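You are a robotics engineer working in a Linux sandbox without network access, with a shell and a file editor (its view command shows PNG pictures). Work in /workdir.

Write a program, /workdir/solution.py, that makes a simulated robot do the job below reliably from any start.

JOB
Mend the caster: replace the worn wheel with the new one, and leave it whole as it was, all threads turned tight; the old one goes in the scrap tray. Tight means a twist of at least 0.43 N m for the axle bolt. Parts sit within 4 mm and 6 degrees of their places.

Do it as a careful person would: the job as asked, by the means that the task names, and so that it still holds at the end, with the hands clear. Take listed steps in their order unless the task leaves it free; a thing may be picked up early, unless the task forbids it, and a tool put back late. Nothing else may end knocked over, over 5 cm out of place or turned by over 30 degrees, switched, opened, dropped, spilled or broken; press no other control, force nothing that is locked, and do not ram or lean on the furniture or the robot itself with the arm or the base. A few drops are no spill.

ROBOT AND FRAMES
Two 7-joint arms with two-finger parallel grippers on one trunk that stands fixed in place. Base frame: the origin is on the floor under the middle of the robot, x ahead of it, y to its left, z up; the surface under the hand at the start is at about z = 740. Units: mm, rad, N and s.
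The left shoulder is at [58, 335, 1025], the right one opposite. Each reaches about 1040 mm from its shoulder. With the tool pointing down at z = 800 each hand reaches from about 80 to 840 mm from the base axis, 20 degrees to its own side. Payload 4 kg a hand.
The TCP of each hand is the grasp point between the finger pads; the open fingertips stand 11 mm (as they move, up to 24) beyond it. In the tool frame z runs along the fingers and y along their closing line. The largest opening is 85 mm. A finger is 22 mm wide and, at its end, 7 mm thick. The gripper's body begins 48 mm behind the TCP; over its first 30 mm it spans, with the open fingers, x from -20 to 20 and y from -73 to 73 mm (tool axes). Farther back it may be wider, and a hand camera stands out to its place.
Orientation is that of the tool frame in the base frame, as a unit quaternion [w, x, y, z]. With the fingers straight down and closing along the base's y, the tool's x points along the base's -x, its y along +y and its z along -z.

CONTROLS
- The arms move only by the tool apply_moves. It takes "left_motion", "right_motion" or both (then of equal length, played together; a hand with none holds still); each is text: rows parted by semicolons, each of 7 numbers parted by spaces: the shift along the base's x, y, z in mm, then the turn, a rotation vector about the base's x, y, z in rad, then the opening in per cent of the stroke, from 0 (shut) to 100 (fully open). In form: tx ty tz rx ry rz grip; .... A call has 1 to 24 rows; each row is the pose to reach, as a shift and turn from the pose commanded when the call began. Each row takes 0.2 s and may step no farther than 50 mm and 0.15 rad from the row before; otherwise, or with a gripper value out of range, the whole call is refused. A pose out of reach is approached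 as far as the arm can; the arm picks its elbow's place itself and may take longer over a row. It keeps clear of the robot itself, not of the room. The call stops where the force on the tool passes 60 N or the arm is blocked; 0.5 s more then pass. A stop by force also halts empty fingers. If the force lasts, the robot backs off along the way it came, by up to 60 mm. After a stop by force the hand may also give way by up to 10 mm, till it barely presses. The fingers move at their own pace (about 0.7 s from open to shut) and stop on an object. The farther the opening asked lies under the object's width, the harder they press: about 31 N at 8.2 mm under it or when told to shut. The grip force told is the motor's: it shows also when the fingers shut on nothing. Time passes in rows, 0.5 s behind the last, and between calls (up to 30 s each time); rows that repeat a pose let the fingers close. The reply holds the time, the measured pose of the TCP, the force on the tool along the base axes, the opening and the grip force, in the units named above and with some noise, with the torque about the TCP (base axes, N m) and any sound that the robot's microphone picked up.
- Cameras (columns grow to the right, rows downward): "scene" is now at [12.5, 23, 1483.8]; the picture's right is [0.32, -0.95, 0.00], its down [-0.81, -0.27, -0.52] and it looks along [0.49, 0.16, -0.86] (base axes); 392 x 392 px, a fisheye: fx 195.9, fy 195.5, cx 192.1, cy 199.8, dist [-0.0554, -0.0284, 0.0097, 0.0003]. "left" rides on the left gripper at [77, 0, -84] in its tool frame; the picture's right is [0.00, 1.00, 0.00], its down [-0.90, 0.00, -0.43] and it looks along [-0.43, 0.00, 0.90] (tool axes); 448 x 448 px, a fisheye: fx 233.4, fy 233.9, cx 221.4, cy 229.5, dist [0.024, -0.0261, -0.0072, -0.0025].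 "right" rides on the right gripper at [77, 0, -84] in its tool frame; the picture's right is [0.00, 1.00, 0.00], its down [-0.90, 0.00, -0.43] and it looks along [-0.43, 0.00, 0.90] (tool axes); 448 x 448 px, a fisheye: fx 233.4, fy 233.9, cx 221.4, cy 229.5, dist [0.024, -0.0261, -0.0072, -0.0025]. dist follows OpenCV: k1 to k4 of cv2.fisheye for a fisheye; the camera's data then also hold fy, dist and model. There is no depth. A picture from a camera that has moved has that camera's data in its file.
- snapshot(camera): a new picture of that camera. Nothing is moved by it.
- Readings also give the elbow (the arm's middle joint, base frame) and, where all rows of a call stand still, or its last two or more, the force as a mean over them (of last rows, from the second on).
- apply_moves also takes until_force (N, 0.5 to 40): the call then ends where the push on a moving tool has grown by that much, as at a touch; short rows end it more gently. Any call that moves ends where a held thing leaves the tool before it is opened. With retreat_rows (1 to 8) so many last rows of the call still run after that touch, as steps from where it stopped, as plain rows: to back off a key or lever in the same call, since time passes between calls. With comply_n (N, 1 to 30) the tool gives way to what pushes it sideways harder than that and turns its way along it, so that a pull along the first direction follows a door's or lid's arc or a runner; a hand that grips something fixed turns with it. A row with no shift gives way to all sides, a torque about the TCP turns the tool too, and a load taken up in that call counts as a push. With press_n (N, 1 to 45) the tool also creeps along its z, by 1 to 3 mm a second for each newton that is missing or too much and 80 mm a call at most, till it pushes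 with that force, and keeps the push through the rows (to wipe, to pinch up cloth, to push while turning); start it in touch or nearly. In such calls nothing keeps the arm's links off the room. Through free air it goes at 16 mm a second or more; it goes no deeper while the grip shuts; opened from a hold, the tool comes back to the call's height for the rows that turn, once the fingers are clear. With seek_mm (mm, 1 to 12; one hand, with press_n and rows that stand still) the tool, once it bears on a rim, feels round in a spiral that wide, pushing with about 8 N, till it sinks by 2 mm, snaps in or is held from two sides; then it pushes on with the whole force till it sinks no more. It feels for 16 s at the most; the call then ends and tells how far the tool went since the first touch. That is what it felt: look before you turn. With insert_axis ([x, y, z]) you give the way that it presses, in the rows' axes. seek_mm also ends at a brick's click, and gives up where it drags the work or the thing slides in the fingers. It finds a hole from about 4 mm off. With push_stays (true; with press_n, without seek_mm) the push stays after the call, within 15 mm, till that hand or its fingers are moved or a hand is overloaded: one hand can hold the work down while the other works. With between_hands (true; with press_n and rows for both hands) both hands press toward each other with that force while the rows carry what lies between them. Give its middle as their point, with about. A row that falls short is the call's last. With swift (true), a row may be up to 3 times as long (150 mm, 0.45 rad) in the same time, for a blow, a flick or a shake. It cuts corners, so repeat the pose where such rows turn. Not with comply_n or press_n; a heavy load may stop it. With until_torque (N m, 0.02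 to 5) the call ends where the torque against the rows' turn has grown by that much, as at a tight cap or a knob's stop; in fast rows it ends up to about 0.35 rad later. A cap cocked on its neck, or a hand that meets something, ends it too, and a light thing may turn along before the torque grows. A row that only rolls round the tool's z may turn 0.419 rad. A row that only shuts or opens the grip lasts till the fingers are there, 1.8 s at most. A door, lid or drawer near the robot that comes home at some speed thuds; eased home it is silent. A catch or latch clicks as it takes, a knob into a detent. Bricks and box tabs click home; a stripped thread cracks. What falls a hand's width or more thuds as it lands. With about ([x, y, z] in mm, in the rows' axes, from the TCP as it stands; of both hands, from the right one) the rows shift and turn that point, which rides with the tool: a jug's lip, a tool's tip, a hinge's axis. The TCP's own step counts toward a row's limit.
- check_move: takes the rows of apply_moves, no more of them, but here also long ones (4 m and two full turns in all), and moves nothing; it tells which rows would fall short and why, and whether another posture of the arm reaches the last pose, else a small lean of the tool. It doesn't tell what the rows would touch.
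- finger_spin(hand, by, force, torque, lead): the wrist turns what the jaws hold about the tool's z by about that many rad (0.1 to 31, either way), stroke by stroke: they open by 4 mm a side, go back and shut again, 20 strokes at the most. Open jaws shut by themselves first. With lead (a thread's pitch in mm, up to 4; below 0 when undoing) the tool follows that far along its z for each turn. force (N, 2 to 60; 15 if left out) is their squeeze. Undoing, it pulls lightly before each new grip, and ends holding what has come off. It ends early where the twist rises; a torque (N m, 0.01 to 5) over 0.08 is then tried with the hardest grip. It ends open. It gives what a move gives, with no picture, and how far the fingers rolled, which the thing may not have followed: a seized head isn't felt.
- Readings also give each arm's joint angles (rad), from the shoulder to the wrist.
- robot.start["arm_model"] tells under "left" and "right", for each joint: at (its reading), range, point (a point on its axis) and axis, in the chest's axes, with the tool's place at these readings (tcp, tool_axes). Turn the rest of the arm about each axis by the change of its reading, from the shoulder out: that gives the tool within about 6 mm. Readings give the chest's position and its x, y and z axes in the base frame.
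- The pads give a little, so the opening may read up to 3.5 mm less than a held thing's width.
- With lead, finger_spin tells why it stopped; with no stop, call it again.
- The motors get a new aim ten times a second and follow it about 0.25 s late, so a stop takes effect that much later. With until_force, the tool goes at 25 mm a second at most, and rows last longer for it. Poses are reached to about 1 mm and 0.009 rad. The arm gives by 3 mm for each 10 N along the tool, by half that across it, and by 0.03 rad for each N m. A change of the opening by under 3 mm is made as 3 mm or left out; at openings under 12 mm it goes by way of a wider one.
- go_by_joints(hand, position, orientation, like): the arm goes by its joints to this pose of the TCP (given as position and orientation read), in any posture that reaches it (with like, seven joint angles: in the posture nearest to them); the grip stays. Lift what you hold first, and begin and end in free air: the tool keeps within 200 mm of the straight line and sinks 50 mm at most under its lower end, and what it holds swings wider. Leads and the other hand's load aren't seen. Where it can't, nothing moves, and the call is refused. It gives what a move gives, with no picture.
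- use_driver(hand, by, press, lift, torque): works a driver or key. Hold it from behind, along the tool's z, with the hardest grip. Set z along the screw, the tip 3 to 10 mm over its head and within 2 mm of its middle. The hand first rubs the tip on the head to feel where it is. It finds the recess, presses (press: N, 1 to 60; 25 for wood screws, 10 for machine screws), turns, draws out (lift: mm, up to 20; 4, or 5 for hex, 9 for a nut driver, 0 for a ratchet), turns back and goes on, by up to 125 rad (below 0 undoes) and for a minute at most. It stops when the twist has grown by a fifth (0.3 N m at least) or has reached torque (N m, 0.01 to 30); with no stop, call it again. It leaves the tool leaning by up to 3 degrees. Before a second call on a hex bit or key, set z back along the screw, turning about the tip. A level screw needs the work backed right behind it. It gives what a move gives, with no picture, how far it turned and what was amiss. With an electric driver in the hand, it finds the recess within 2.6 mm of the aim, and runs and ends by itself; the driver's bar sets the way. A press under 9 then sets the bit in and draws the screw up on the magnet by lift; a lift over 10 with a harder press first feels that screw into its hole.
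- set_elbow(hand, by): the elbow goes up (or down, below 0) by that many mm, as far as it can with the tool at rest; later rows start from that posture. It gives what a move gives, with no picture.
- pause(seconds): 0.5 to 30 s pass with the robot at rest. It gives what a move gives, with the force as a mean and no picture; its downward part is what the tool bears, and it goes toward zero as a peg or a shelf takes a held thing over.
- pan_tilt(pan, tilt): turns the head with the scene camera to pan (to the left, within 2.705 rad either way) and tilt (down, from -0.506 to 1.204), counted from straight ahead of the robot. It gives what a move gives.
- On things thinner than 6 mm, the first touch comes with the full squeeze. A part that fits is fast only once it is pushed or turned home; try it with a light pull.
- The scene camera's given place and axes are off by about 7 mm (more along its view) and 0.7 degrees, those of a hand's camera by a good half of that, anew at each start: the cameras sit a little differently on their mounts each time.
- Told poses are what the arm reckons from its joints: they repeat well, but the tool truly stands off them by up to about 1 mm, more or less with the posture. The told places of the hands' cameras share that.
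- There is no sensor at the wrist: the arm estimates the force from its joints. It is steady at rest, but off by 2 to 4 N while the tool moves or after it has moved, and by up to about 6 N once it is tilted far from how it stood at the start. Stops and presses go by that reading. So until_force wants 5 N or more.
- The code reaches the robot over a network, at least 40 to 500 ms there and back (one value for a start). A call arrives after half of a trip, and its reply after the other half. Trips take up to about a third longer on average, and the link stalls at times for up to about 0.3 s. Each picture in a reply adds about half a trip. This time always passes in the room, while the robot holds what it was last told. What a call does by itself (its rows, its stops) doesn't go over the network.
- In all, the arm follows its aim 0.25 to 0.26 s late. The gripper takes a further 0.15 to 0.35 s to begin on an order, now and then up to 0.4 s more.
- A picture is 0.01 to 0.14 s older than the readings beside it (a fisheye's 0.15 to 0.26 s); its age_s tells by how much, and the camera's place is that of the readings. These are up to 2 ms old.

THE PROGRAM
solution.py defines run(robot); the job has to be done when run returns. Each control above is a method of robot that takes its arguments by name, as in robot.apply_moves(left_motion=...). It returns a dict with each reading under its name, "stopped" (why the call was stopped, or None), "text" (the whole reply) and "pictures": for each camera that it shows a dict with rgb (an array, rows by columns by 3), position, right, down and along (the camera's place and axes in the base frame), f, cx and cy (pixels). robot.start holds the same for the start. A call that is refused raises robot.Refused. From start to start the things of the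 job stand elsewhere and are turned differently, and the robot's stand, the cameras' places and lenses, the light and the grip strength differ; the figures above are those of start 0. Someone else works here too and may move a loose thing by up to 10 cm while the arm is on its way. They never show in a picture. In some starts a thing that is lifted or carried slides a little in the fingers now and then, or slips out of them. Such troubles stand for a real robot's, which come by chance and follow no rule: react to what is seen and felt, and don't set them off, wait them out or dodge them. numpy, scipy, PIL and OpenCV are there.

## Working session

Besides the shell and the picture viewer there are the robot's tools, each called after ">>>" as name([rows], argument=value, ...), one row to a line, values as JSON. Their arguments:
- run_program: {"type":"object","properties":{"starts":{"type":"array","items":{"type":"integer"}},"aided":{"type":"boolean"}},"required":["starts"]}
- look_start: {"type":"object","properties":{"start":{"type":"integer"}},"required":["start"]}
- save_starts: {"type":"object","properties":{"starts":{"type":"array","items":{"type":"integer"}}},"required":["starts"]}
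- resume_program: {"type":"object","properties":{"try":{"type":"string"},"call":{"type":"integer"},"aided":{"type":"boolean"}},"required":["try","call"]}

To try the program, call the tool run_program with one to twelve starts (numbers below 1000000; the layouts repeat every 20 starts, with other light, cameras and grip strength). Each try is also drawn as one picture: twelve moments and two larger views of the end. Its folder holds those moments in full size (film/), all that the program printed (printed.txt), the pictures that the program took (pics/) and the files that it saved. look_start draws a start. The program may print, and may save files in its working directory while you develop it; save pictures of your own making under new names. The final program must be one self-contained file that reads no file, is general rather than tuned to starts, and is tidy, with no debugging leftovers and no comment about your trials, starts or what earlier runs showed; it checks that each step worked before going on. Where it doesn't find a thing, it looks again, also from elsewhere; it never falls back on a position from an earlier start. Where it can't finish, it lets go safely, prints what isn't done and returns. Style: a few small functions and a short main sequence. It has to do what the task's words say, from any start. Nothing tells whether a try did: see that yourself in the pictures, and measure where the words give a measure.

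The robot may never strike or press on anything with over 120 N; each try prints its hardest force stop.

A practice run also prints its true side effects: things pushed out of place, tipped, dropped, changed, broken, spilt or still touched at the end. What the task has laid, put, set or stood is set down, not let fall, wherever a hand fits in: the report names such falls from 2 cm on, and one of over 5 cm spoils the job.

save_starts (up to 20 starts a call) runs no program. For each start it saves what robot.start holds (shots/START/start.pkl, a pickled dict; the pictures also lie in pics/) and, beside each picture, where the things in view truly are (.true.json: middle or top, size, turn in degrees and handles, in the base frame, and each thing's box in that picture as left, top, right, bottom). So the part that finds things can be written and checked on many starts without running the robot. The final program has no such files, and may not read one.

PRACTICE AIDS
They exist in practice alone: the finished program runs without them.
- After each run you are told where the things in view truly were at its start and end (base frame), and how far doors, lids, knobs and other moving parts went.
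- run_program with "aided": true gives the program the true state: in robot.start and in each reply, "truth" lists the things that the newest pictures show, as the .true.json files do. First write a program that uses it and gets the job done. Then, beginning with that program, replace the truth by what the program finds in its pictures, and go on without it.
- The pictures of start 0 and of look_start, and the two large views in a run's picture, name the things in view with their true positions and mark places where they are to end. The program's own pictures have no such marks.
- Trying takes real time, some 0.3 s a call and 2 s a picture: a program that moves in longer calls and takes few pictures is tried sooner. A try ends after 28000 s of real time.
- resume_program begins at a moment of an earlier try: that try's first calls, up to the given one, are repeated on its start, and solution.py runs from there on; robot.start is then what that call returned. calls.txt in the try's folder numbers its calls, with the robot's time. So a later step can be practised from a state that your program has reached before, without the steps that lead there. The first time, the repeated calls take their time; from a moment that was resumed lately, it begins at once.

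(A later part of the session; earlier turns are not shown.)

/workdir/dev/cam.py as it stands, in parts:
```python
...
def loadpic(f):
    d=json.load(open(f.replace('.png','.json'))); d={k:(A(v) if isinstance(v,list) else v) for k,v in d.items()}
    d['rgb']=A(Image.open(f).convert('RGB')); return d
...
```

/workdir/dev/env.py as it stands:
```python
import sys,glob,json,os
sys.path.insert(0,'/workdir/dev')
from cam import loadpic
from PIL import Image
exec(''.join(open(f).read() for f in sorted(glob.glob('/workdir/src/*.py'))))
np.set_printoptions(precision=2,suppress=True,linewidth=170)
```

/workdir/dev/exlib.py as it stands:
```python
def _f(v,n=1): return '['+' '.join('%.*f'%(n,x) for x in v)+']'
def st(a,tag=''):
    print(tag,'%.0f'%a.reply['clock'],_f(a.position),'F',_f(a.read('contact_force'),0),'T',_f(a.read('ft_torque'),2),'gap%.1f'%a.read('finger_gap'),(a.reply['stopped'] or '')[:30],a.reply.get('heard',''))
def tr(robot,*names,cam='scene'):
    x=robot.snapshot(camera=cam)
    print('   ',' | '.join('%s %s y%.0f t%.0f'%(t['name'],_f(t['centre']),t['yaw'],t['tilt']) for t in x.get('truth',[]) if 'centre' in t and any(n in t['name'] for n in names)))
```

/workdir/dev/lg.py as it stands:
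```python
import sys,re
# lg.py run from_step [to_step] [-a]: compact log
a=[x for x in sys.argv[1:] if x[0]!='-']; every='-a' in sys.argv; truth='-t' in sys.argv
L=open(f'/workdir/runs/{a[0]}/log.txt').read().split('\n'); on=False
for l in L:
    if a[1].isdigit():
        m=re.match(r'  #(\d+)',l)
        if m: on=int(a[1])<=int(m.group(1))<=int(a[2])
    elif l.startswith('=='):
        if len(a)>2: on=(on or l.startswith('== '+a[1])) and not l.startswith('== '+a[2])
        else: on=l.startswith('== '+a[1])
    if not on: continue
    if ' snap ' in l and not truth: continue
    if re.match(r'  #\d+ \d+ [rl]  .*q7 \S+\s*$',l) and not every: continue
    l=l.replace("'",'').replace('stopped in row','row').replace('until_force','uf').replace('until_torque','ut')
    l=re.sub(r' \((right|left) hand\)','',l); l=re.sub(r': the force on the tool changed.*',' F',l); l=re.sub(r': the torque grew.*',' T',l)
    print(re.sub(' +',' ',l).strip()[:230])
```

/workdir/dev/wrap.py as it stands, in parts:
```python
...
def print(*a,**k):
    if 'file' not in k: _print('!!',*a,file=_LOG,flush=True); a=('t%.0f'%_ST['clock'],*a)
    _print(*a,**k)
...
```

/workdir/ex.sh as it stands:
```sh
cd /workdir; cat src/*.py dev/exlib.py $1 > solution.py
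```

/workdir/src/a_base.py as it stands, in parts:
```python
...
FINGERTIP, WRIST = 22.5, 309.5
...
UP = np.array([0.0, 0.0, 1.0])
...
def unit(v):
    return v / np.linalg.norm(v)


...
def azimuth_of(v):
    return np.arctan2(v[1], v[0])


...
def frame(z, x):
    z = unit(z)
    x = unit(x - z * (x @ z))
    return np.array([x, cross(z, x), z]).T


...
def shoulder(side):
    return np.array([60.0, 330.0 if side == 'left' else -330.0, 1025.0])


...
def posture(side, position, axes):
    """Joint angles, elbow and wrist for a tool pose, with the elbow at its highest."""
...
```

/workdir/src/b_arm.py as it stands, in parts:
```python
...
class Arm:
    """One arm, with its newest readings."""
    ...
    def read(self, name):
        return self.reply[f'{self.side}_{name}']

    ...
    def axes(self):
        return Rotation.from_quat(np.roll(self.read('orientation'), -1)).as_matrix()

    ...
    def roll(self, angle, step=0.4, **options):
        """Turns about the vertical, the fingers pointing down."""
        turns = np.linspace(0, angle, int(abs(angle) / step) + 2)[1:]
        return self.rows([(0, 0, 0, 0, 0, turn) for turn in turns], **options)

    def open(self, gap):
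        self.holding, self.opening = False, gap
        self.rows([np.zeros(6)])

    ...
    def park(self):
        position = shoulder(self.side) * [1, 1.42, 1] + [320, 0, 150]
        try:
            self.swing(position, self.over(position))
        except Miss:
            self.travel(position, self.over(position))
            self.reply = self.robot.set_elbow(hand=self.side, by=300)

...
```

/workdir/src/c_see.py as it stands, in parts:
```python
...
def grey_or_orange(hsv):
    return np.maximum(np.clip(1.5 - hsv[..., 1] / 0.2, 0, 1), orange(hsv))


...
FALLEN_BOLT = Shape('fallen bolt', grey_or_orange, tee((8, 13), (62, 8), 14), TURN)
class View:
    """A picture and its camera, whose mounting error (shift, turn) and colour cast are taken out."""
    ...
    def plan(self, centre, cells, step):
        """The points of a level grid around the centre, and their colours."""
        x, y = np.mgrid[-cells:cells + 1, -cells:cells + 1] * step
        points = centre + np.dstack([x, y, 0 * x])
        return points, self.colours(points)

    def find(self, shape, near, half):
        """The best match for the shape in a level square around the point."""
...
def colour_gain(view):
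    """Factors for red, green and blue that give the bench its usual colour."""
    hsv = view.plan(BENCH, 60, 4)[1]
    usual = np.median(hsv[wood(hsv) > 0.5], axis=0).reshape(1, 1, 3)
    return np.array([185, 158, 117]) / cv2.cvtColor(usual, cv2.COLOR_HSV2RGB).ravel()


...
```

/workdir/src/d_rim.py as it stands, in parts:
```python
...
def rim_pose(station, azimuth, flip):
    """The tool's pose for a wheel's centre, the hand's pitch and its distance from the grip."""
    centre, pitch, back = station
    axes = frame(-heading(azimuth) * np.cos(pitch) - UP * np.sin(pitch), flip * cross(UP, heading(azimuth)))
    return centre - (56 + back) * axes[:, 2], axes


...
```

```bash
cd /workdir && python dev/lg.py 050_start19 pull_worn_wheel -a | grep -v "see \|snap" | cut -c1-120 | tail -12; cat dev/p.py; cat dev/exlib.py
```

```text
#134 394 r go_by_joints [380.1 -469.2 1176.0] F[0 2 2] tz-0.03 gap46.4 q7 0.01
#135 395 l [379.9 468.5 1175.1] F[-1 0 0] tz-0.08 gap46.4 q7 0.00
!! pull_worn_wheel: the arm finds no way to a pose
#136 400 r [372.1 213.6 975.2] F[-1 2 -0] tz0.11 gap46.4 q7 -0.19
#139 406 r [314.2 -214.4 908.2] F[0 1 2] tz0.04 gap46.4 q7 -0.12
#142 410 r [299.0 -34.7 940.1] F[-0 1 0] tz-0.06 gap46.4 q7 -0.28
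#145 415 r go_by_joints [379.9 -469.1 1175.1] F[-1 1 1] tz0.06 gap46.4 q7 0.00
#146 416 r [380.4 -468.8 1174.7] F[-0 1 1] tz0.08 gap46.4 q7 0.00
!! pull_worn_wheel: the arm finds no way to a pose
!! Not done: pull worn wheel, change over, fit new wheel, centre new wheel, put bolt in, run bolt down, tighten bolt, re
!! end

exec(open('dev/env.py').read())
from kin import load
import time
class A_: 
    def __init__(s,side): s.side=side
for s in range(20):
    d,th=load(s); j=Job.__new__(Job); j.left,j.hand=A_('left'),A_('right')
    if 'hex key' not in th: th['hex key']={'centre':[700,-400,804]}
    P=lambda n,z:at(th[n]['centre'],z)
    caster=Sighting(P('worn wheel',854),np.radians(th['caster holder']['yaw']+270),0,0,0)
    j.places={LEG.name:caster.centre,KEY.name:P('hex key',860),TRAY.name:P('scrap tray',780)}
    j.overview=View(loadpic(f'shots/{s}/pics/000_right.png'),np.zeros(6)); j.places[COVER.name]=j.free_spot()
    wheel=P('new wheel',823); tray=P('scrap tray',787); axle=at(caster.centre,826); pulled=axle+85*heading(caster.yaw)
    first = [(axle + UP * 150, 0, 40), (axle, 0, 40), (axle, 0, 0), (pulled, 0, 0), (pulled + UP * 110, 0.1, 0)]
    last = [(tray + UP * 130, 0.7, 0), (tray, 0.7, 8), (tray + UP * 60, 0.7, 70)]
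    o=j.obstacles(caster)+[(*wheel[:2],50,823)]; t=time.time()
    out='%2d spot %s tray %d|'%(s,j.places[COVER.name][:2],apart(tray,shoulder('right')))
    f=lambda c:' %s %6.1f %3d>%3d %+d'%(c.arm.side[0],c.cost,np.degrees(c.start),np.degrees(c.end),c.flip)
    out+=f(Carry(j.left,first,last,np.array(o+[(*wheel[:2],70,2000)]),[]))+f(Carry(j.hand,first,last,np.array(o),[]))
    wheel=at(wheel,809); before=axle+100*heading(caster.yaw)
    first = [(wheel + UP * 160, 0.1, 40), (wheel, 0.1, 40), (wheel, 0.1, 0), (wheel + UP * 110, 0.1, 0)]
    last = [(before + UP * 95, 0.04, 0), (before, 0.04, 0), (axle, 0.04, 0), (axle, 0.04, 40), (axle + UP * 150, 0.04, 40)]
    o=np.array(j.obstacles(caster)+[(*wheel[:2],12,801)])
    print(out,'|',f(Carry(j.left,first,last,o,[])),f(Carry(j.hand,first,last,o,[])),'%.1fs'%(time.time()-t))

def _f(v,n=1): return '['+' '.join('%.*f'%(n,x) for x in v)+']'
def st(a,tag=''):
    print(tag,'%.0f'%a.reply['clock'],_f(a.position),'F',_f(a.read('contact_force'),0),'T',_f(a.read('ft_torque'),2),'gap%.1f'%a.read('finger_gap'),(a.reply['stopped'] or '')[:30],a.reply.get('heard',''))
def tr(robot,*names,cam='scene'):
    x=robot.snapshot(camera=cam)
    print('   ',' | '.join('%s %s y%.0f t%.0f'%(t['name'],_f(t['centre']),t['yaw'],t['tilt']) for t in x.get('truth',[]) if 'centre' in t and any(n in t['name'] for n in names)))
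```

```bash
cd /workdir && sed -n 166,170p runs/050_start0/calls.txt; cat > dev/x1.py <<'E'
def run(robot):
    from PIL import Image
    L,R=Arm(robot,'left'),Arm(robot,'right'); L.opening=0; L.holding=True
    st(L); print(L.axes.round(2)); tr(robot,'new wheel','guard',cam='left')
    Image.fromarray(robot.snapshot(camera='left')['pictures']['left']['rgb']).save('a.png')
    L.reply=robot.pause(seconds=3); st(L)
    tr(robot,'new wheel','guard',cam='left')
E
sh ex.sh dev/x1.py
```

```text
166 403.7 s apply_moves
167 405.1 s apply_moves
168 408.0 s apply_moves
169 409.4 s apply_moves
170 411.6 s apply_moves
```

>>> resume_program(try="runs/050_start0", call=169, aided=true)

```text
start 0: the program ran to its end; ended at 413 s after 4 calls; force stops 0; side effects: caster wheel is still touched; picture: runs/051_start0/film.png
truly, at the start (base frame, mm): caster holder middle [491.0, 82.0, 799.0], turned -90.0 degrees; new wheel middle [459.0, -175.0, 809.0], turned -93.0 degrees; thread guard middle [436.0, 83.0, 834.0], turned -90.0 degrees; bolt cover middle [436.0, 83.0, 863.0], turned -90.0 degrees; worn wheel middle [436.0, 83.0, 826.0], turned -90.0 degrees; scrap tray top [460.0, 330.0, 744.0], turned -90.0 degrees; scrap tray middle [460.0, 330.0, 760.0], turned -90.0 degrees; wheel stand middle [459.0, -175.0, 770.0], turned -93.0 degrees; hex key middle [517.0, -359.0, 804.0], turned -65.0 degrees
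truly, at the end (base frame, mm): caster holder middle [491.0, 82.0, 799.0], turned -90.0 degrees; new wheel middle [337.0, 83.0, 817.0], turned -48.0 degrees; thread guard middle [340.0, 85.0, 825.0], turned -62.0 degrees; axle bolt middle [550.0, -308.0, 783.0], turned 46.0 degrees; bolt cover middle [344.0, -68.0, 749.0], turned -95.0 degrees; worn wheel middle [451.0, 295.0, 758.0], turned -51.0 degrees; scrap tray top [459.0, 325.0, 744.0], turned -90.0 degrees; wheel stand middle [459.0, -175.0, 770.0], turned -93.0 degrees; scrap tray middle [459.0, 325.0, 760.0], turned -90.0 degrees; hex key middle [515.0, -358.0, 804.0], turned -66.0 degrees
 409 [293.7 46.0 830.6] F [-3 -1 -2] T [0.03 0.52 0.58] gap29.2  
[[ 0.64 -0.03  0.77]
 [-0.77 -0.03  0.64]
 [ 0.   -1.   -0.04]]
    new wheel [337.0 82.0 817.0] y-48 t18 | thread guard [340.0 84.0 824.0] y-62 t18
 413 [293.8 46.2 831.0] F [-3 -1 -3] T [0.08 0.45 0.59] gap29.2  
    new wheel [337.0 83.0 817.0] y-48 t18 | thread guard [340.0 85.0 825.0] y-62 t18
```

View /workdir/runs/051_start0/a.png

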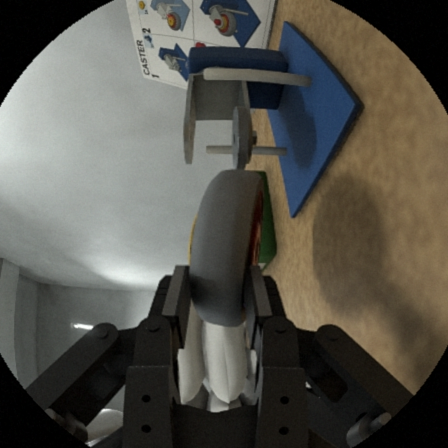

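```bash
cd /workdir && grep -o "orn wheel \[[^]]*\] y[-0-9]* t[0-9]*" runs/050_start16/log.txt | uniq -c | tail; grep -E "^  #[0-9]+ [0-9]+ l " runs/0{35,48,49,50}_*/log.txt | grep -E "gap2[7-9]|gap3[0-3]" | cut -d: -f1 | uniq -c; grep -E "^  #[0-9]+ [0-9]+ r " runs/0{35,48,49,50}_*/log.txt | grep -E "gap29\.[0-9]" | grep -v "\[[0-9. -]* \(9[0-9][0-9]\|1[0-9][0-9][0-9]\|8[6-9][0-9]\)\.[0-9]\]" | cut -d: -f1 | uniq -c; cat dev/slip.py | head -20
```

```text
     12 orn wheel [437 -29 826] y-86 t0
     13 orn wheel [436 -33 826] y-85 t0
      2 orn wheel [352 -39 826] y-85 t1
      1 orn wheel [351 -39 817] y-84 t1
      4 orn wheel [390 194 775] y-32 t22
    106 runs/050_start0/log.txt
      2 runs/050_start11/log.txt
      2 runs/050_start16/log.txt
      1 runs/035_start1/log.txt
      1 runs/035_start15/log.txt
      1 runs/035_start4/log.txt
      1 runs/035_start5/log.txt
      1 runs/035_start6/log.txt
      1 runs/035_start8/log.txt
      1 runs/035_start9/log.txt
import sys,re
# slide of held things: truth vs tool at snapshots
for run in sys.argv[1:]:
    out=[]; pos=None; step=''
    for l in open(f'/workdir/runs/{run}/log.txt'):
        if l.startswith('=='): step=l.split()[1]
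        m=re.match(r'  #\d+ (\d+) r .*?\[(\S+) (\S+) (\S+)\] F.*gap(\S+)',l)
        if m: t=int(m.group(1)); pos=[float(m.group(i)) for i in(2,3,4)]; gap=float(m.group(5))
        if ' snap ' in l:
            for n,x,y,z,tl in re.findall(r'(hex key|axle bolt|ead guard|olt cover) \[(\S+) (\S+) (\S+)\] y\S+ t(\d+)',l):
                if abs(float(x)-pos[0])<25 and abs(float(y)-pos[1])<25 and pos[2]-float(z)<75:
                    nom={'hex key':39,'axle bolt':47.5,'ead guard':27,'olt cover':17}[n]
                    out.append('%d %s(%.0f %.0f %.0f t%s)'%(t,n.split()[1][:3],float(x)-pos[0],float(y)-pos[1],pos[2]-float(z)-nom,tl))
    print(run,' '.join(out))
```

```bash
cd /workdir && grep -n "== pull_worn_wheel" -A14 runs/050_start19/log.txt | grep -v "snap\|see" | cut -c1-90; sed -i 's/for s in range(20):/for s in (map(int,sys.argv[1:]) if sys.argv[1:] else range(20)):/; s/^import time/import time,sys/' dev/p.py; python dev/p.py
```

```text
114:== pull_worn_wheel 328
115-  #103 332 r  [369.7 211.7 975.8] F[0 2 0] tz-0.05 gap27.6 q7 0.36   
118-  #106 338 r  [311.6 -215.0 908.6] F[-0 2 -1] tz0.00 gap27.6 q7 0.68   
121-  #109 342 r  [299.0 -34.3 939.6] F[-0 1 -1] tz0.02 gap27.6 q7 0.64   
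124-  #112 351 r go_by_joints [380.1 -469.1 1175.2] F[0 2 -0] tz-0.04 gap27.6 q7 0.02   
125-  #113 352 l  [379.8 468.5 1175.2] F[0 2 -0] tz-0.12 gap46.4 q7 0.00   
126-!! pull_worn_wheel: the arm finds no way to a pose
127-  #114 357 r  [372.3 214.4 975.5] F[-0 2 -0] tz0.07 gap27.6 q7 -0.19   
 0 spot [384. -88.] tray 771| l    1.3 220>250 -1 r    1.0 170>205 -1 |  l    1.6 175>220 -1  r    3.1 115>170 +1 0.6s
 1 spot [ 356. -160.] tray 729| l    2.0 210>250 +1 r    1.6 155>200 -1 |  l    4.2 180>210 +1  r    5.4 145>150 +1 0.6s
 2 spot [ 432. -384.] tray 718| l    1.0 195>235 -1 r    1.3 145>185 -1 |  l    1.2 170>195 +1  r    1.9 135>145 +1 0.6s
 3 spot [ 692. -244.] tray 788| l    0.8 205>239 -1 r    0.7 170>185 -1 |  l    1.0 175>210 -1  r    1.0 140>170 +1 0.6s
 4 spot [ 428. -160.] tray 703| l   11.2  70> 85 +1 r    1.7 160>195 -1 |  l    2.3 190>210 -1  r    3.6 130>160 -1 0.6s
 5 spot [ 676. -260.] tray 714| l    0.7 185>225 -1 r    0.8 150>170 -1 |  l    0.9 155>185 +1  r    1.0 125>145 +1 0.6s
 6 spot [ 668. -296.] tray 750| l    1.2 205>235 -1 r    0.9 160>185 -1 |  l    1.5 165>210 +1  r    1.2 135>160 +1 0.6s
 7 spot [ 528. -160.] tray 788| l    0.8 205>245 -1 r    0.7 170>185 -1 |  l    1.0 190>210 +1  r    1.7 135>170 +1 0.6s
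 8 spot [ 524. -172.] tray 788| l    1.0 205>235 -1 r    1.0 155>195 -1 |  l    1.5 190>205 +1  r    1.5 239>270 -1 0.6s
 9 spot [ 436. -212.] tray 688| l    1.0 205>245 -1 r    1.1 155>190 -1 |  l    1.4 170>205 +1  r    1.4 145>155 +1 0.6s
10 spot [472. -84.] tray 798| l    1.0 220>250 -1 r    0.8 175>200 -1 |  l    1.6 195>220 -1  r    1.2 145>175 +1 0.6s
11 spot [444. -44.] tray 828| l    0.9 205>245 -1 r    0.7 175>200 -1 |  l    1.1 180>210 -1  r    1.1 150>175 -1 0.6s
12 spot [ 564. -268.] tray 648| l    1.5 200>239 -1 r    1.1 150>180 -1 |  l    2.0 160>200 -1  r    1.7 119>150 +1 0.6s
13 spot [ 664. -352.] tray 643| l    1.0 180>225 +1 r    0.9 140>165 -1 |  l    1.2 150>185 +1  r    1.2 119>140 +1 0.6s
14 spot [ 432. -244.] tray 688| l    1.0 190>239 -1 r    1.2 145>180 -1 |  l    2.2 140>190 +1  r    1.5 125>140 +1 0.6s
15 spot [ 524. -268.] tray 648| l    7.5  70> 80 -1 r    1.1 150>180 -1 |  l    3.2 180>195 -1  r    1.8 125>150 +1 0.6s
16 spot [ 396. -208.] tray 660| l    1.1 200>245 -1 r    1.3 150>190 +1 |  l    1.9 165>200 +1  r    1.8 125>150 +1 0.6s
17 spot [ 580. -184.] tray 688| l    2.2 210>239 -1 r    1.5 165>190 -1 |  l    3.0 165>215 -1  r    2.0 119>165 +1 0.6s
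18 spot [ 616. -256.] tray 750| l    0.7 185>220 +1 r    0.7 155>170 -1 |  l    0.9 160>185 +1  r    1.0 150>150 +1 0.6s
19 spot [ 392. -340.] tray 703| l    2.2 210>250 +1 r    2.2 155>200 -1 |  l    2.6 175>210 +1  r    4.7 130>155 -1 0.6s
```

```bash
cd /workdir && cat > dev/x1.py <<'E'
def run(robot):
    L,R=Arm(robot,'left'),Arm(robot,'right')
    axle=np.array([347.,24,826])
    def go(arm,pose):
        p,a=pose
        try:
            arm.reply=robot.go_by_joints(hand=arm.side,position=p.tolist(),orientation=np.roll(Rotation.from_matrix(a).as_quat(),1).tolist(),like=posture(arm.side,p,a)[0].tolist())
            return 'ok '+_f(arm.read('joint angles'),2)+' elbow'+_f(arm.read('elbow'),0)
        except robot.Refused as e: return 'REF '+str(e)[:260]
    for arm,az,flip,up in ((L,210,1,150),(L,210,-1,150),(L,210,1,260),(L,225,1,150),(R,155,-1,150),(R,155,1,150),(R,140,-1,150),(R,155,-1,260)):
        pose=rim_pose((axle+UP*up,0,40),np.radians(az),flip)
        j,e,w=posture(arm.side,*pose)
        r=go(arm,pose); print(arm.side,az,flip,up,_f(j,2),'w',_f(w,0),r)
        if r[:2]=='ok': arm.park()
E
sh ex.sh dev/x1.py
```

```text
(no output)
```

>>> resume_program(try="runs/050_start19", call=113, aided=true)

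```text
start 19: the program ran to its end; ended at 356 s after 8 calls; force stops 0; side effects: none; picture: runs/052_start19/film.png
truly, at the start (base frame, mm): caster holder middle [401.0, 36.0, 799.0], turned -78.0 degrees; new wheel middle [383.0, -182.0, 809.0], turned -129.0 degrees; thread guard middle [347.0, 25.0, 834.0], turned -78.0 degrees; bolt cover middle [347.0, 25.0, 863.0], turned -78.0 degrees; worn wheel middle [347.0, 25.0, 826.0], turned -78.0 degrees; scrap tray top [410.0, 280.0, 744.0], turned -90.0 degrees; scrap tray middle [410.0, 280.0, 760.0], turned -90.0 degrees; wheel stand middle [383.0, -182.0, 770.0], turned -129.0 degrees; hex key middle [554.0, -394.0, 804.0], turned -96.0 degrees; leaflet middle [661.0, -55.0, 873.0], turned -95.0 degrees; tool block middle [575.0, -386.0, 765.0], turned -96.0 degrees
truly, at the end (base frame, mm): caster holder middle [401.0, 36.0, 799.0], turned -78.0 degrees; new wheel middle [383.0, -182.0, 809.0], turned -129.0 degrees; thread guard middle [347.0, 24.0, 834.0], turned -78.0 degrees; axle bolt middle [609.0, -364.0, 783.0], turned 146.0 degrees; bolt cover middle [389.0, -348.0, 749.0], turned -132.0 degrees; worn wheel middle [347.0, 24.0, 826.0], turned -78.0 degrees; scrap tray top [410.0, 280.0, 744.0], turned -90.0 degrees; hex key middle [555.0, -394.0, 804.0], turned -95.0 degrees
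left 210 1 150 [1.70 1.01 0.00 1.61 0.99 1.88 -1.14] w [-4 -179 976] REF it found no way there; nothing moved
left 210 -1 150 [1.70 1.01 0.00 1.61 0.99 1.88 2.00] w [-4 -179 976] REF it found no way there; nothing moved
left 210 1 260 [1.70 0.80 0.00 1.61 1.06 1.99 -0.94] w [-4 -179 1086] REF it found no way there; nothing moved
left 225 1 150 [1.57 1.12 0.00 1.27 0.94 2.07 -0.99] w [60 -263 976] REF it found no way there; nothing moved
right 155 -1 150 [1.72 1.03 0.00 1.54 1.06 1.88 -1.08] w [-21 195 976] REF it found no way there; nothing moved
right 155 1 150 [1.72 1.03 0.00 1.54 1.06 1.88 2.06] w [-21 195 976] REF it found no way there; nothing moved
right 140 -1 150 [1.61 1.16 0.00 1.16 1.01 2.08 -0.90] w [36 285 976] REF it found no way there; nothing moved
right 155 -1 260 [1.72 0.83 0.00 1.53 1.13 1.97 -0.88] w [-21 195 1086] REF it found no way there; nothing moved
```

```bash
cd /workdir && cat dev/env.py | head -20; cat > dev/cl.py <<'E'
exec(open('dev/env.py').read())
import re,glob
def clear(side,w):
    pos=w+WRIST*UP*0; 
    j,e,_=posture(side,w+WRIST*np.array([1.,0,0]),frame(np.array([1.,0,0]),UP))
    pts=np.r_[np.linspace(shoulder(side),e,20),np.linspace(e,w,20)]
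    return np.hypot(pts[:,0],pts[:,1]).min()
for d in sorted(glob.glob('runs/035_*')+glob.glob('runs/049_*')+glob.glob('runs/050_*')):
    t=open(d+'/log.txt').read(); out=[]
    L=[l for l in t.split('\n') if re.match(r'  #\d+ \d+ [rl]',l)]
    P=lambda l:np.array(list(map(float,re.search(r'\[(\S+) (\S+) (\S+)\] F',l).groups())))
    for i,l in enumerate(L):
        if 'gap46' in l and "'until_force': 8" in l and P(l)[2]<835:
            side='left' if l.split()[2]=='l' else 'right'; z=unit(P(l)-P(L[i-1])); w=P(L[i-1])-WRIST*z
            out.append('%s az%.0f w(%.0f %.0f) c%.0f'%(side[0],np.degrees(azimuth_of(-z))%360,w[0],w[1],clear(side,w)))
    print(d[5:],' | '.join(out),'REF' if 'no way' in t else '')
E
python dev/cl.py
```

```text
import sys,glob,json,os
sys.path.insert(0,'/workdir/dev')
from cam import loadpic
from PIL import Image
exec(''.join(open(f).read() for f in sorted(glob.glob('/workdir/src/*.py'))))
np.set_printoptions(precision=2,suppress=True,linewidth=170)
035_start1 l az208 w(6 -181) c27 | l az182 w(80 -197) c73 
035_start15 r az150 w(133 128) c111 
035_start18 l az185 w(201 -109) c158 | l az156 w(345 -74) c239 
035_start3 l az206 w(193 -146) c147 | l az175 w(129 -161) c105 
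035_start4 r az160 w(40 182) c48 
035_start5 l az181 w(106 -138) c92 
035_start6 l az205 w(110 -175) c92 | l az166 w(104 -143) c91 
035_start7 l az204 w(177 -131) c140 | l az185 w(224 -249) c148 
035_start8 l az206 w(91 -171) c80 | l az195 w(237 -303) c147 
035_start9 l az206 w(102 -174) c87 | l az170 w(162 -103) c134 
049_start18 l az185 w(201 -108) c158 | l az155 w(348 -68) c242 
049_start2 l az194 w(31 -155) c41 | l az171 w(71 -160) c68 
049_start4 r az159 w(42 189) c49 REF
049_start6 l az204 w(107 -169) c91 | l az165 w(105 -132) c92 
049_start8 l az206 w(91 -175) c80 | l az190 w(227 -270) c146 
050_start0 l az215 w(102 -150) c89 | l az175 w(60 -140) c60 
050_start1  
050_start10 l az220 w(186 -145) c142 | l az195 w(204 -202) c144 
050_start11 l az206 w(201 -83) c163 | l az180 w(115 -154) c97 
050_start12 l az200 w(43 -196) c50 | r az118 w(219 56) c181 REF
050_start13  
050_start14  
050_start16 l az199 w(53 -166) c56 
050_start17 l az209 w(88 -184) c78 | r az120 w(200 98) c160 
050_start19  REF
```

```bash
cd /workdir && python dev/lg.py 050_start12 fit_new_wheel -a | grep -B2 "no way" | cut -c1-80; cat > dev/x1.py <<'E'
def run(robot):
    L,R=Arm(robot,'left'),Arm(robot,'right')
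    axle=np.array([347.,24,826])
    def chk(arm,poses):
        steps=[(*(p-arm.position),*Rotation.from_matrix(a@arm.axes.T).as_rotvec(),50) for p,a in poses]
        return robot.check_move(**{arm.side+'_motion':'; '.join(' '.join('%.3f'%v for v in s) for s in steps)})
    r=chk(L,[rim_pose((axle+UP*150,0,40),np.radians(210),1)]); print({k:v for k,v in r.items() if k!='pictures'})
    for arm,az in ((L,200),(L,215),(L,220),(L,100),(L,85),(R,150),(R,145),(R,270),(R,255)):
        print(arm.side,az,chk(arm,[rim_pose((axle,0,40),np.radians(az),1 if arm is L else -1)])['text'][:330])
E
sh ex.sh dev/x1.py
```

```text
#154 383 r go_by_joints [380.3 -468.6 1174.9] F[0 -0 -2] tz-0.10 gap71.2 q7 0.01
#155 384 l [379.5 468.6 1174.5] F[0 1 -0] tz0.01 gap46.4 q7 0.02
!! fit_new_wheel: the arm finds no way to a pose
```

>>> resume_program(try="runs/050_start19", call=113, aided=true)

```text
start 19: the program ran to its end; ended at 357 s after 10 calls; force stops 0; side effects: none; picture: runs/053_start19/film.png
truly, at the start (base frame, mm): caster holder middle [401.0, 36.0, 799.0], turned -78.0 degrees; new wheel middle [383.0, -182.0, 809.0], turned -129.0 degrees; thread guard middle [347.0, 25.0, 834.0], turned -78.0 degrees; bolt cover middle [347.0, 25.0, 863.0], turned -78.0 degrees; worn wheel middle [347.0, 25.0, 826.0], turned -78.0 degrees; scrap tray top [410.0, 280.0, 744.0], turned -90.0 degrees; scrap tray middle [410.0, 280.0, 760.0], turned -90.0 degrees; wheel stand middle [383.0, -182.0, 770.0], turned -129.0 degrees; hex key middle [554.0, -394.0, 804.0], turned -96.0 degrees; leaflet middle [661.0, -55.0, 873.0], turned -95.0 degrees; tool block middle [575.0, -386.0, 765.0], turned -96.0 degrees
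truly, at the end (base frame, mm): caster holder middle [401.0, 36.0, 799.0], turned -78.0 degrees; new wheel middle [383.0, -182.0, 809.0], turned -129.0 degrees; thread guard middle [347.0, 24.0, 834.0], turned -78.0 degrees; axle bolt middle [609.0, -364.0, 783.0], turned 146.0 degrees; bolt cover middle [389.0, -348.0, 749.0], turned -132.0 degrees; worn wheel middle [347.0, 24.0, 826.0], turned -78.0 degrees; scrap tray top [410.0, 280.0, 744.0], turned -90.0 degrees; hex key middle [555.0, -394.0, 804.0], turned -95.0 degrees
{'stopped': None, 'text': 'every row is in reach', 'every row is in reach': '', 'truth': [{'name': 'caster holder', 'centre': [401.0, 36.0, 799.0], 'size': [150.0, 190.0, 118.0], 'yaw': -78.0, 'tilt': 0, 'foot_top_z': [740.0, 858.0]}, {'name': 'new wheel', 'centre': [383.0, -182.0, 809.0], 'size': [100.0, 100.0, 28.0], 'yaw': -129.0, 'tilt': 0, 'foot_top_z': [795.0, 823.0]}, {'name': 'thread guard', 'centre': [347.0, 24.0, 834.0], 'size': [56.0, 56.0, 28.0], 'yaw': -78.0, 'tilt': 0, 'foot_top_z': [820.0, 848.0]}, {'name': 'axle bolt', 'centre': [609.0, -364.0, 783.0], 'size': [13.0, 13.0, 70.0], 'yaw': 146.0, 'tilt': 0, 'foot_top_z': [748.0, 818.0]}, {'name': 'bolt cover', 'centre': [389.0, -348.0, 749.0], 'size': [25.0, 25.0, 18.0], 'yaw': -132.0, 'tilt': 0, 'foot_top_z': [740.0, 758.0]}, {'name': 'worn wheel', 'centre': [347.0, 24.0, 826.0], 'size': [100.0, 100.0, 28.0], 'yaw': -78.0, 'tilt': 0, 'foot_top_z': [812.0, 840.0]}, {'name': 'scrap tray', 'top': [410.0, 280.0, 744.0], 'size': [162.0, 142.0], 'yaw': -90.0}, {'name': 'hex key', 'centre': [555.0, -394.0, 804.0], 'size': [80.0, 18.0, 112.0], 'yaw': -95.0, 'tilt': 0, 'foot_top_z': [748.0, 860.0]}]}
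left 200 every row is in reach
left 215 every row is in reach
left 220 left hand would fall short: row 1 (row 1: the arm would meet the robot's body; short by 23.0 mm and 0.07 rad; no clear posture reaches the last pose from here; it does with the tool turned by [0.0, 0.0, -0.262] rad about the base axes)
left 100 every row is in reach
left 85 every row is in reach
right 150 every row is in reach
right 145 right hand would fall short: row 1 (row 1: the arm would meet the robot's body; short by 59.0 mm and 0.175 rad; no clear posture reaches the last pose from here; it does with the tool turned by [0.105, 0.157, 0.192] rad about the base axes)
right 270 every row is in reach
right 255 every row is in reach
```

```bash
cd /workdir && python dev/lg.py 050_start1 pick_fallen | grep "see " | head -14 | cut -c1-90; ls runs/050_start1/pics | sed -n '30,60p' | grep png | tr '\n' ' '; cat dev/pic.py
```

```text
see fallen bolt [810.3 353.7 747.0] y41 g-0.4 m0.63 s0.53
see fallen bolt [737.8 305.0 747.0] y306 g0.0 m0.39 s0.23
see fallen bolt [965.9 -48.8 747.0] y118 g-0.2 m0.66 s0.46
see fallen bolt [931.7 -109.1 747.0] y267 g0.1 m0.49 s0.35
see fallen bolt [955.2 -85.0 747.0] y276 g-0.1 m0.41 s0.33
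see fallen bolt [414.5 -22.1 747.0] y83 g0.3 m0.62 s0.62
see fallen bolt [375.6 -37.0 747.0] y187 g-2.0 m0.55 s0.43
see fallen bolt [384.2 -34.2 747.0] y176 g1.1 m0.60 s0.50
see fallen bolt [378.9 -29.3 747.0] y151 g1.5 m0.59 s0.49
see fallen bolt [958.9 -476.2 747.0] y28 g-0.6 m0.59 s0.47
see fallen bolt [931.9 -518.3 747.0] y267 g-0.1 m0.35 s0.29
see fallen bolt [906.1 381.1 747.0] y156 g0.1 m0.66 s0.46
see fallen bolt [799.0 274.1 747.0] y215 g0.0 m0.17 s0.00
see fallen bolt [820.9 393.8 747.0] y91 g-1.1 m0.64 s0.43
061_right.png 072_right.png 091_right.png 099_right.png 103_right.png 124_right.png 130_right.png 134_right.png 137_right.png 140_right.png 143_right.png 147_right.png 150_right.png 153_right.png 156_right.png 160_right.png import sys,re,glob
sys.path.insert(0,'/workdir/dev')
from cam import *
# pic.py half res  run:step:k[:z] ... -> /tmp/m.png ; k-th snapshot of the step, rectified below the camera (half=0: raw)
half,res=float(sys.argv[1]),float(sys.argv[2]); ims=[]
for a in sys.argv[3:]:
    run,step,k,*z=a.split(':'); t=open(f'/workdir/runs/{run}/log.txt').read()
    n=int(k) if step=='#' else int(re.findall(r'#(\d+) snap',t[t.index('== '+step):])[int(k)])
    c=loadpic(sorted(glob.glob(f'/workdir/runs/{run}/pics/*_right.png'))[1+re.findall(r'#(\d+) snap',t).index(str(n))])
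    ims.append(plane(c,[*c['position'][:2],float(z[0]) if z else 854],[0,-1,0],[-1,0,0],half,res) if half else c['rgb'])
w=min(len(ims),4)
while len(ims)%w: ims.append(0*ims[0])
Image.fromarray(np.vstack([np.hstack(ims[i:i+w]) for i in range(0,len(ims),w)])).save('/tmp/m.png')
```

```bash
cd /workdir && cat > dev/fb.py <<'E'
exec(open('dev/env.py').read())
ims=[]
for n in (103,124,143):
    c=loadpic(f'runs/050_start1/pics/{n:03d}_right.png'); v=View(c,np.zeros(6)); v=View(c,np.zeros(6),colour_gain(v))
    P=np.array([403,-231,747.]); print(n,np.linalg.norm(c['position']-P).round())
    pts,hsv=v.plan(P,130,0.6); rgb=cv2.cvtColor(hsv,cv2.COLOR_HSV2RGB)
    ims.append(np.vstack([rgb,np.dstack([255*grey_or_orange(hsv)]*3)]))
    print(v.find(FALLEN_BOLT,P,40))
Image.fromarray(np.uint8(np.hstack(ims).clip(0,255))).save('/tmp/m.png')
E
python dev/fb.py
```

```text
103 370.0
Sighting(centre=array([ 440.43, -193.79,  747.  ]), yaw=np.float64(5.609731861208313), growth=np.float64(1.5169534348821072), match=0.17886115610599518, share=np.float64(0.16666666666666666))
124 370.0
Sighting(centre=array([ 407.93, -235.63,  747.  ]), yaw=np.float64(2.208224824687363), growth=np.float64(-1.8819627600618607), match=0.6186532378196716, share=np.float64(0.625))
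143 475.0
Sighting(centre=array([ 442.95, -257.8 ,  747.  ]), yaw=np.float64(4.360411090196001), growth=np.float64(0.12845351590664558), match=0.3377585709095001, share=np.float64(0.4166666666666667))
```

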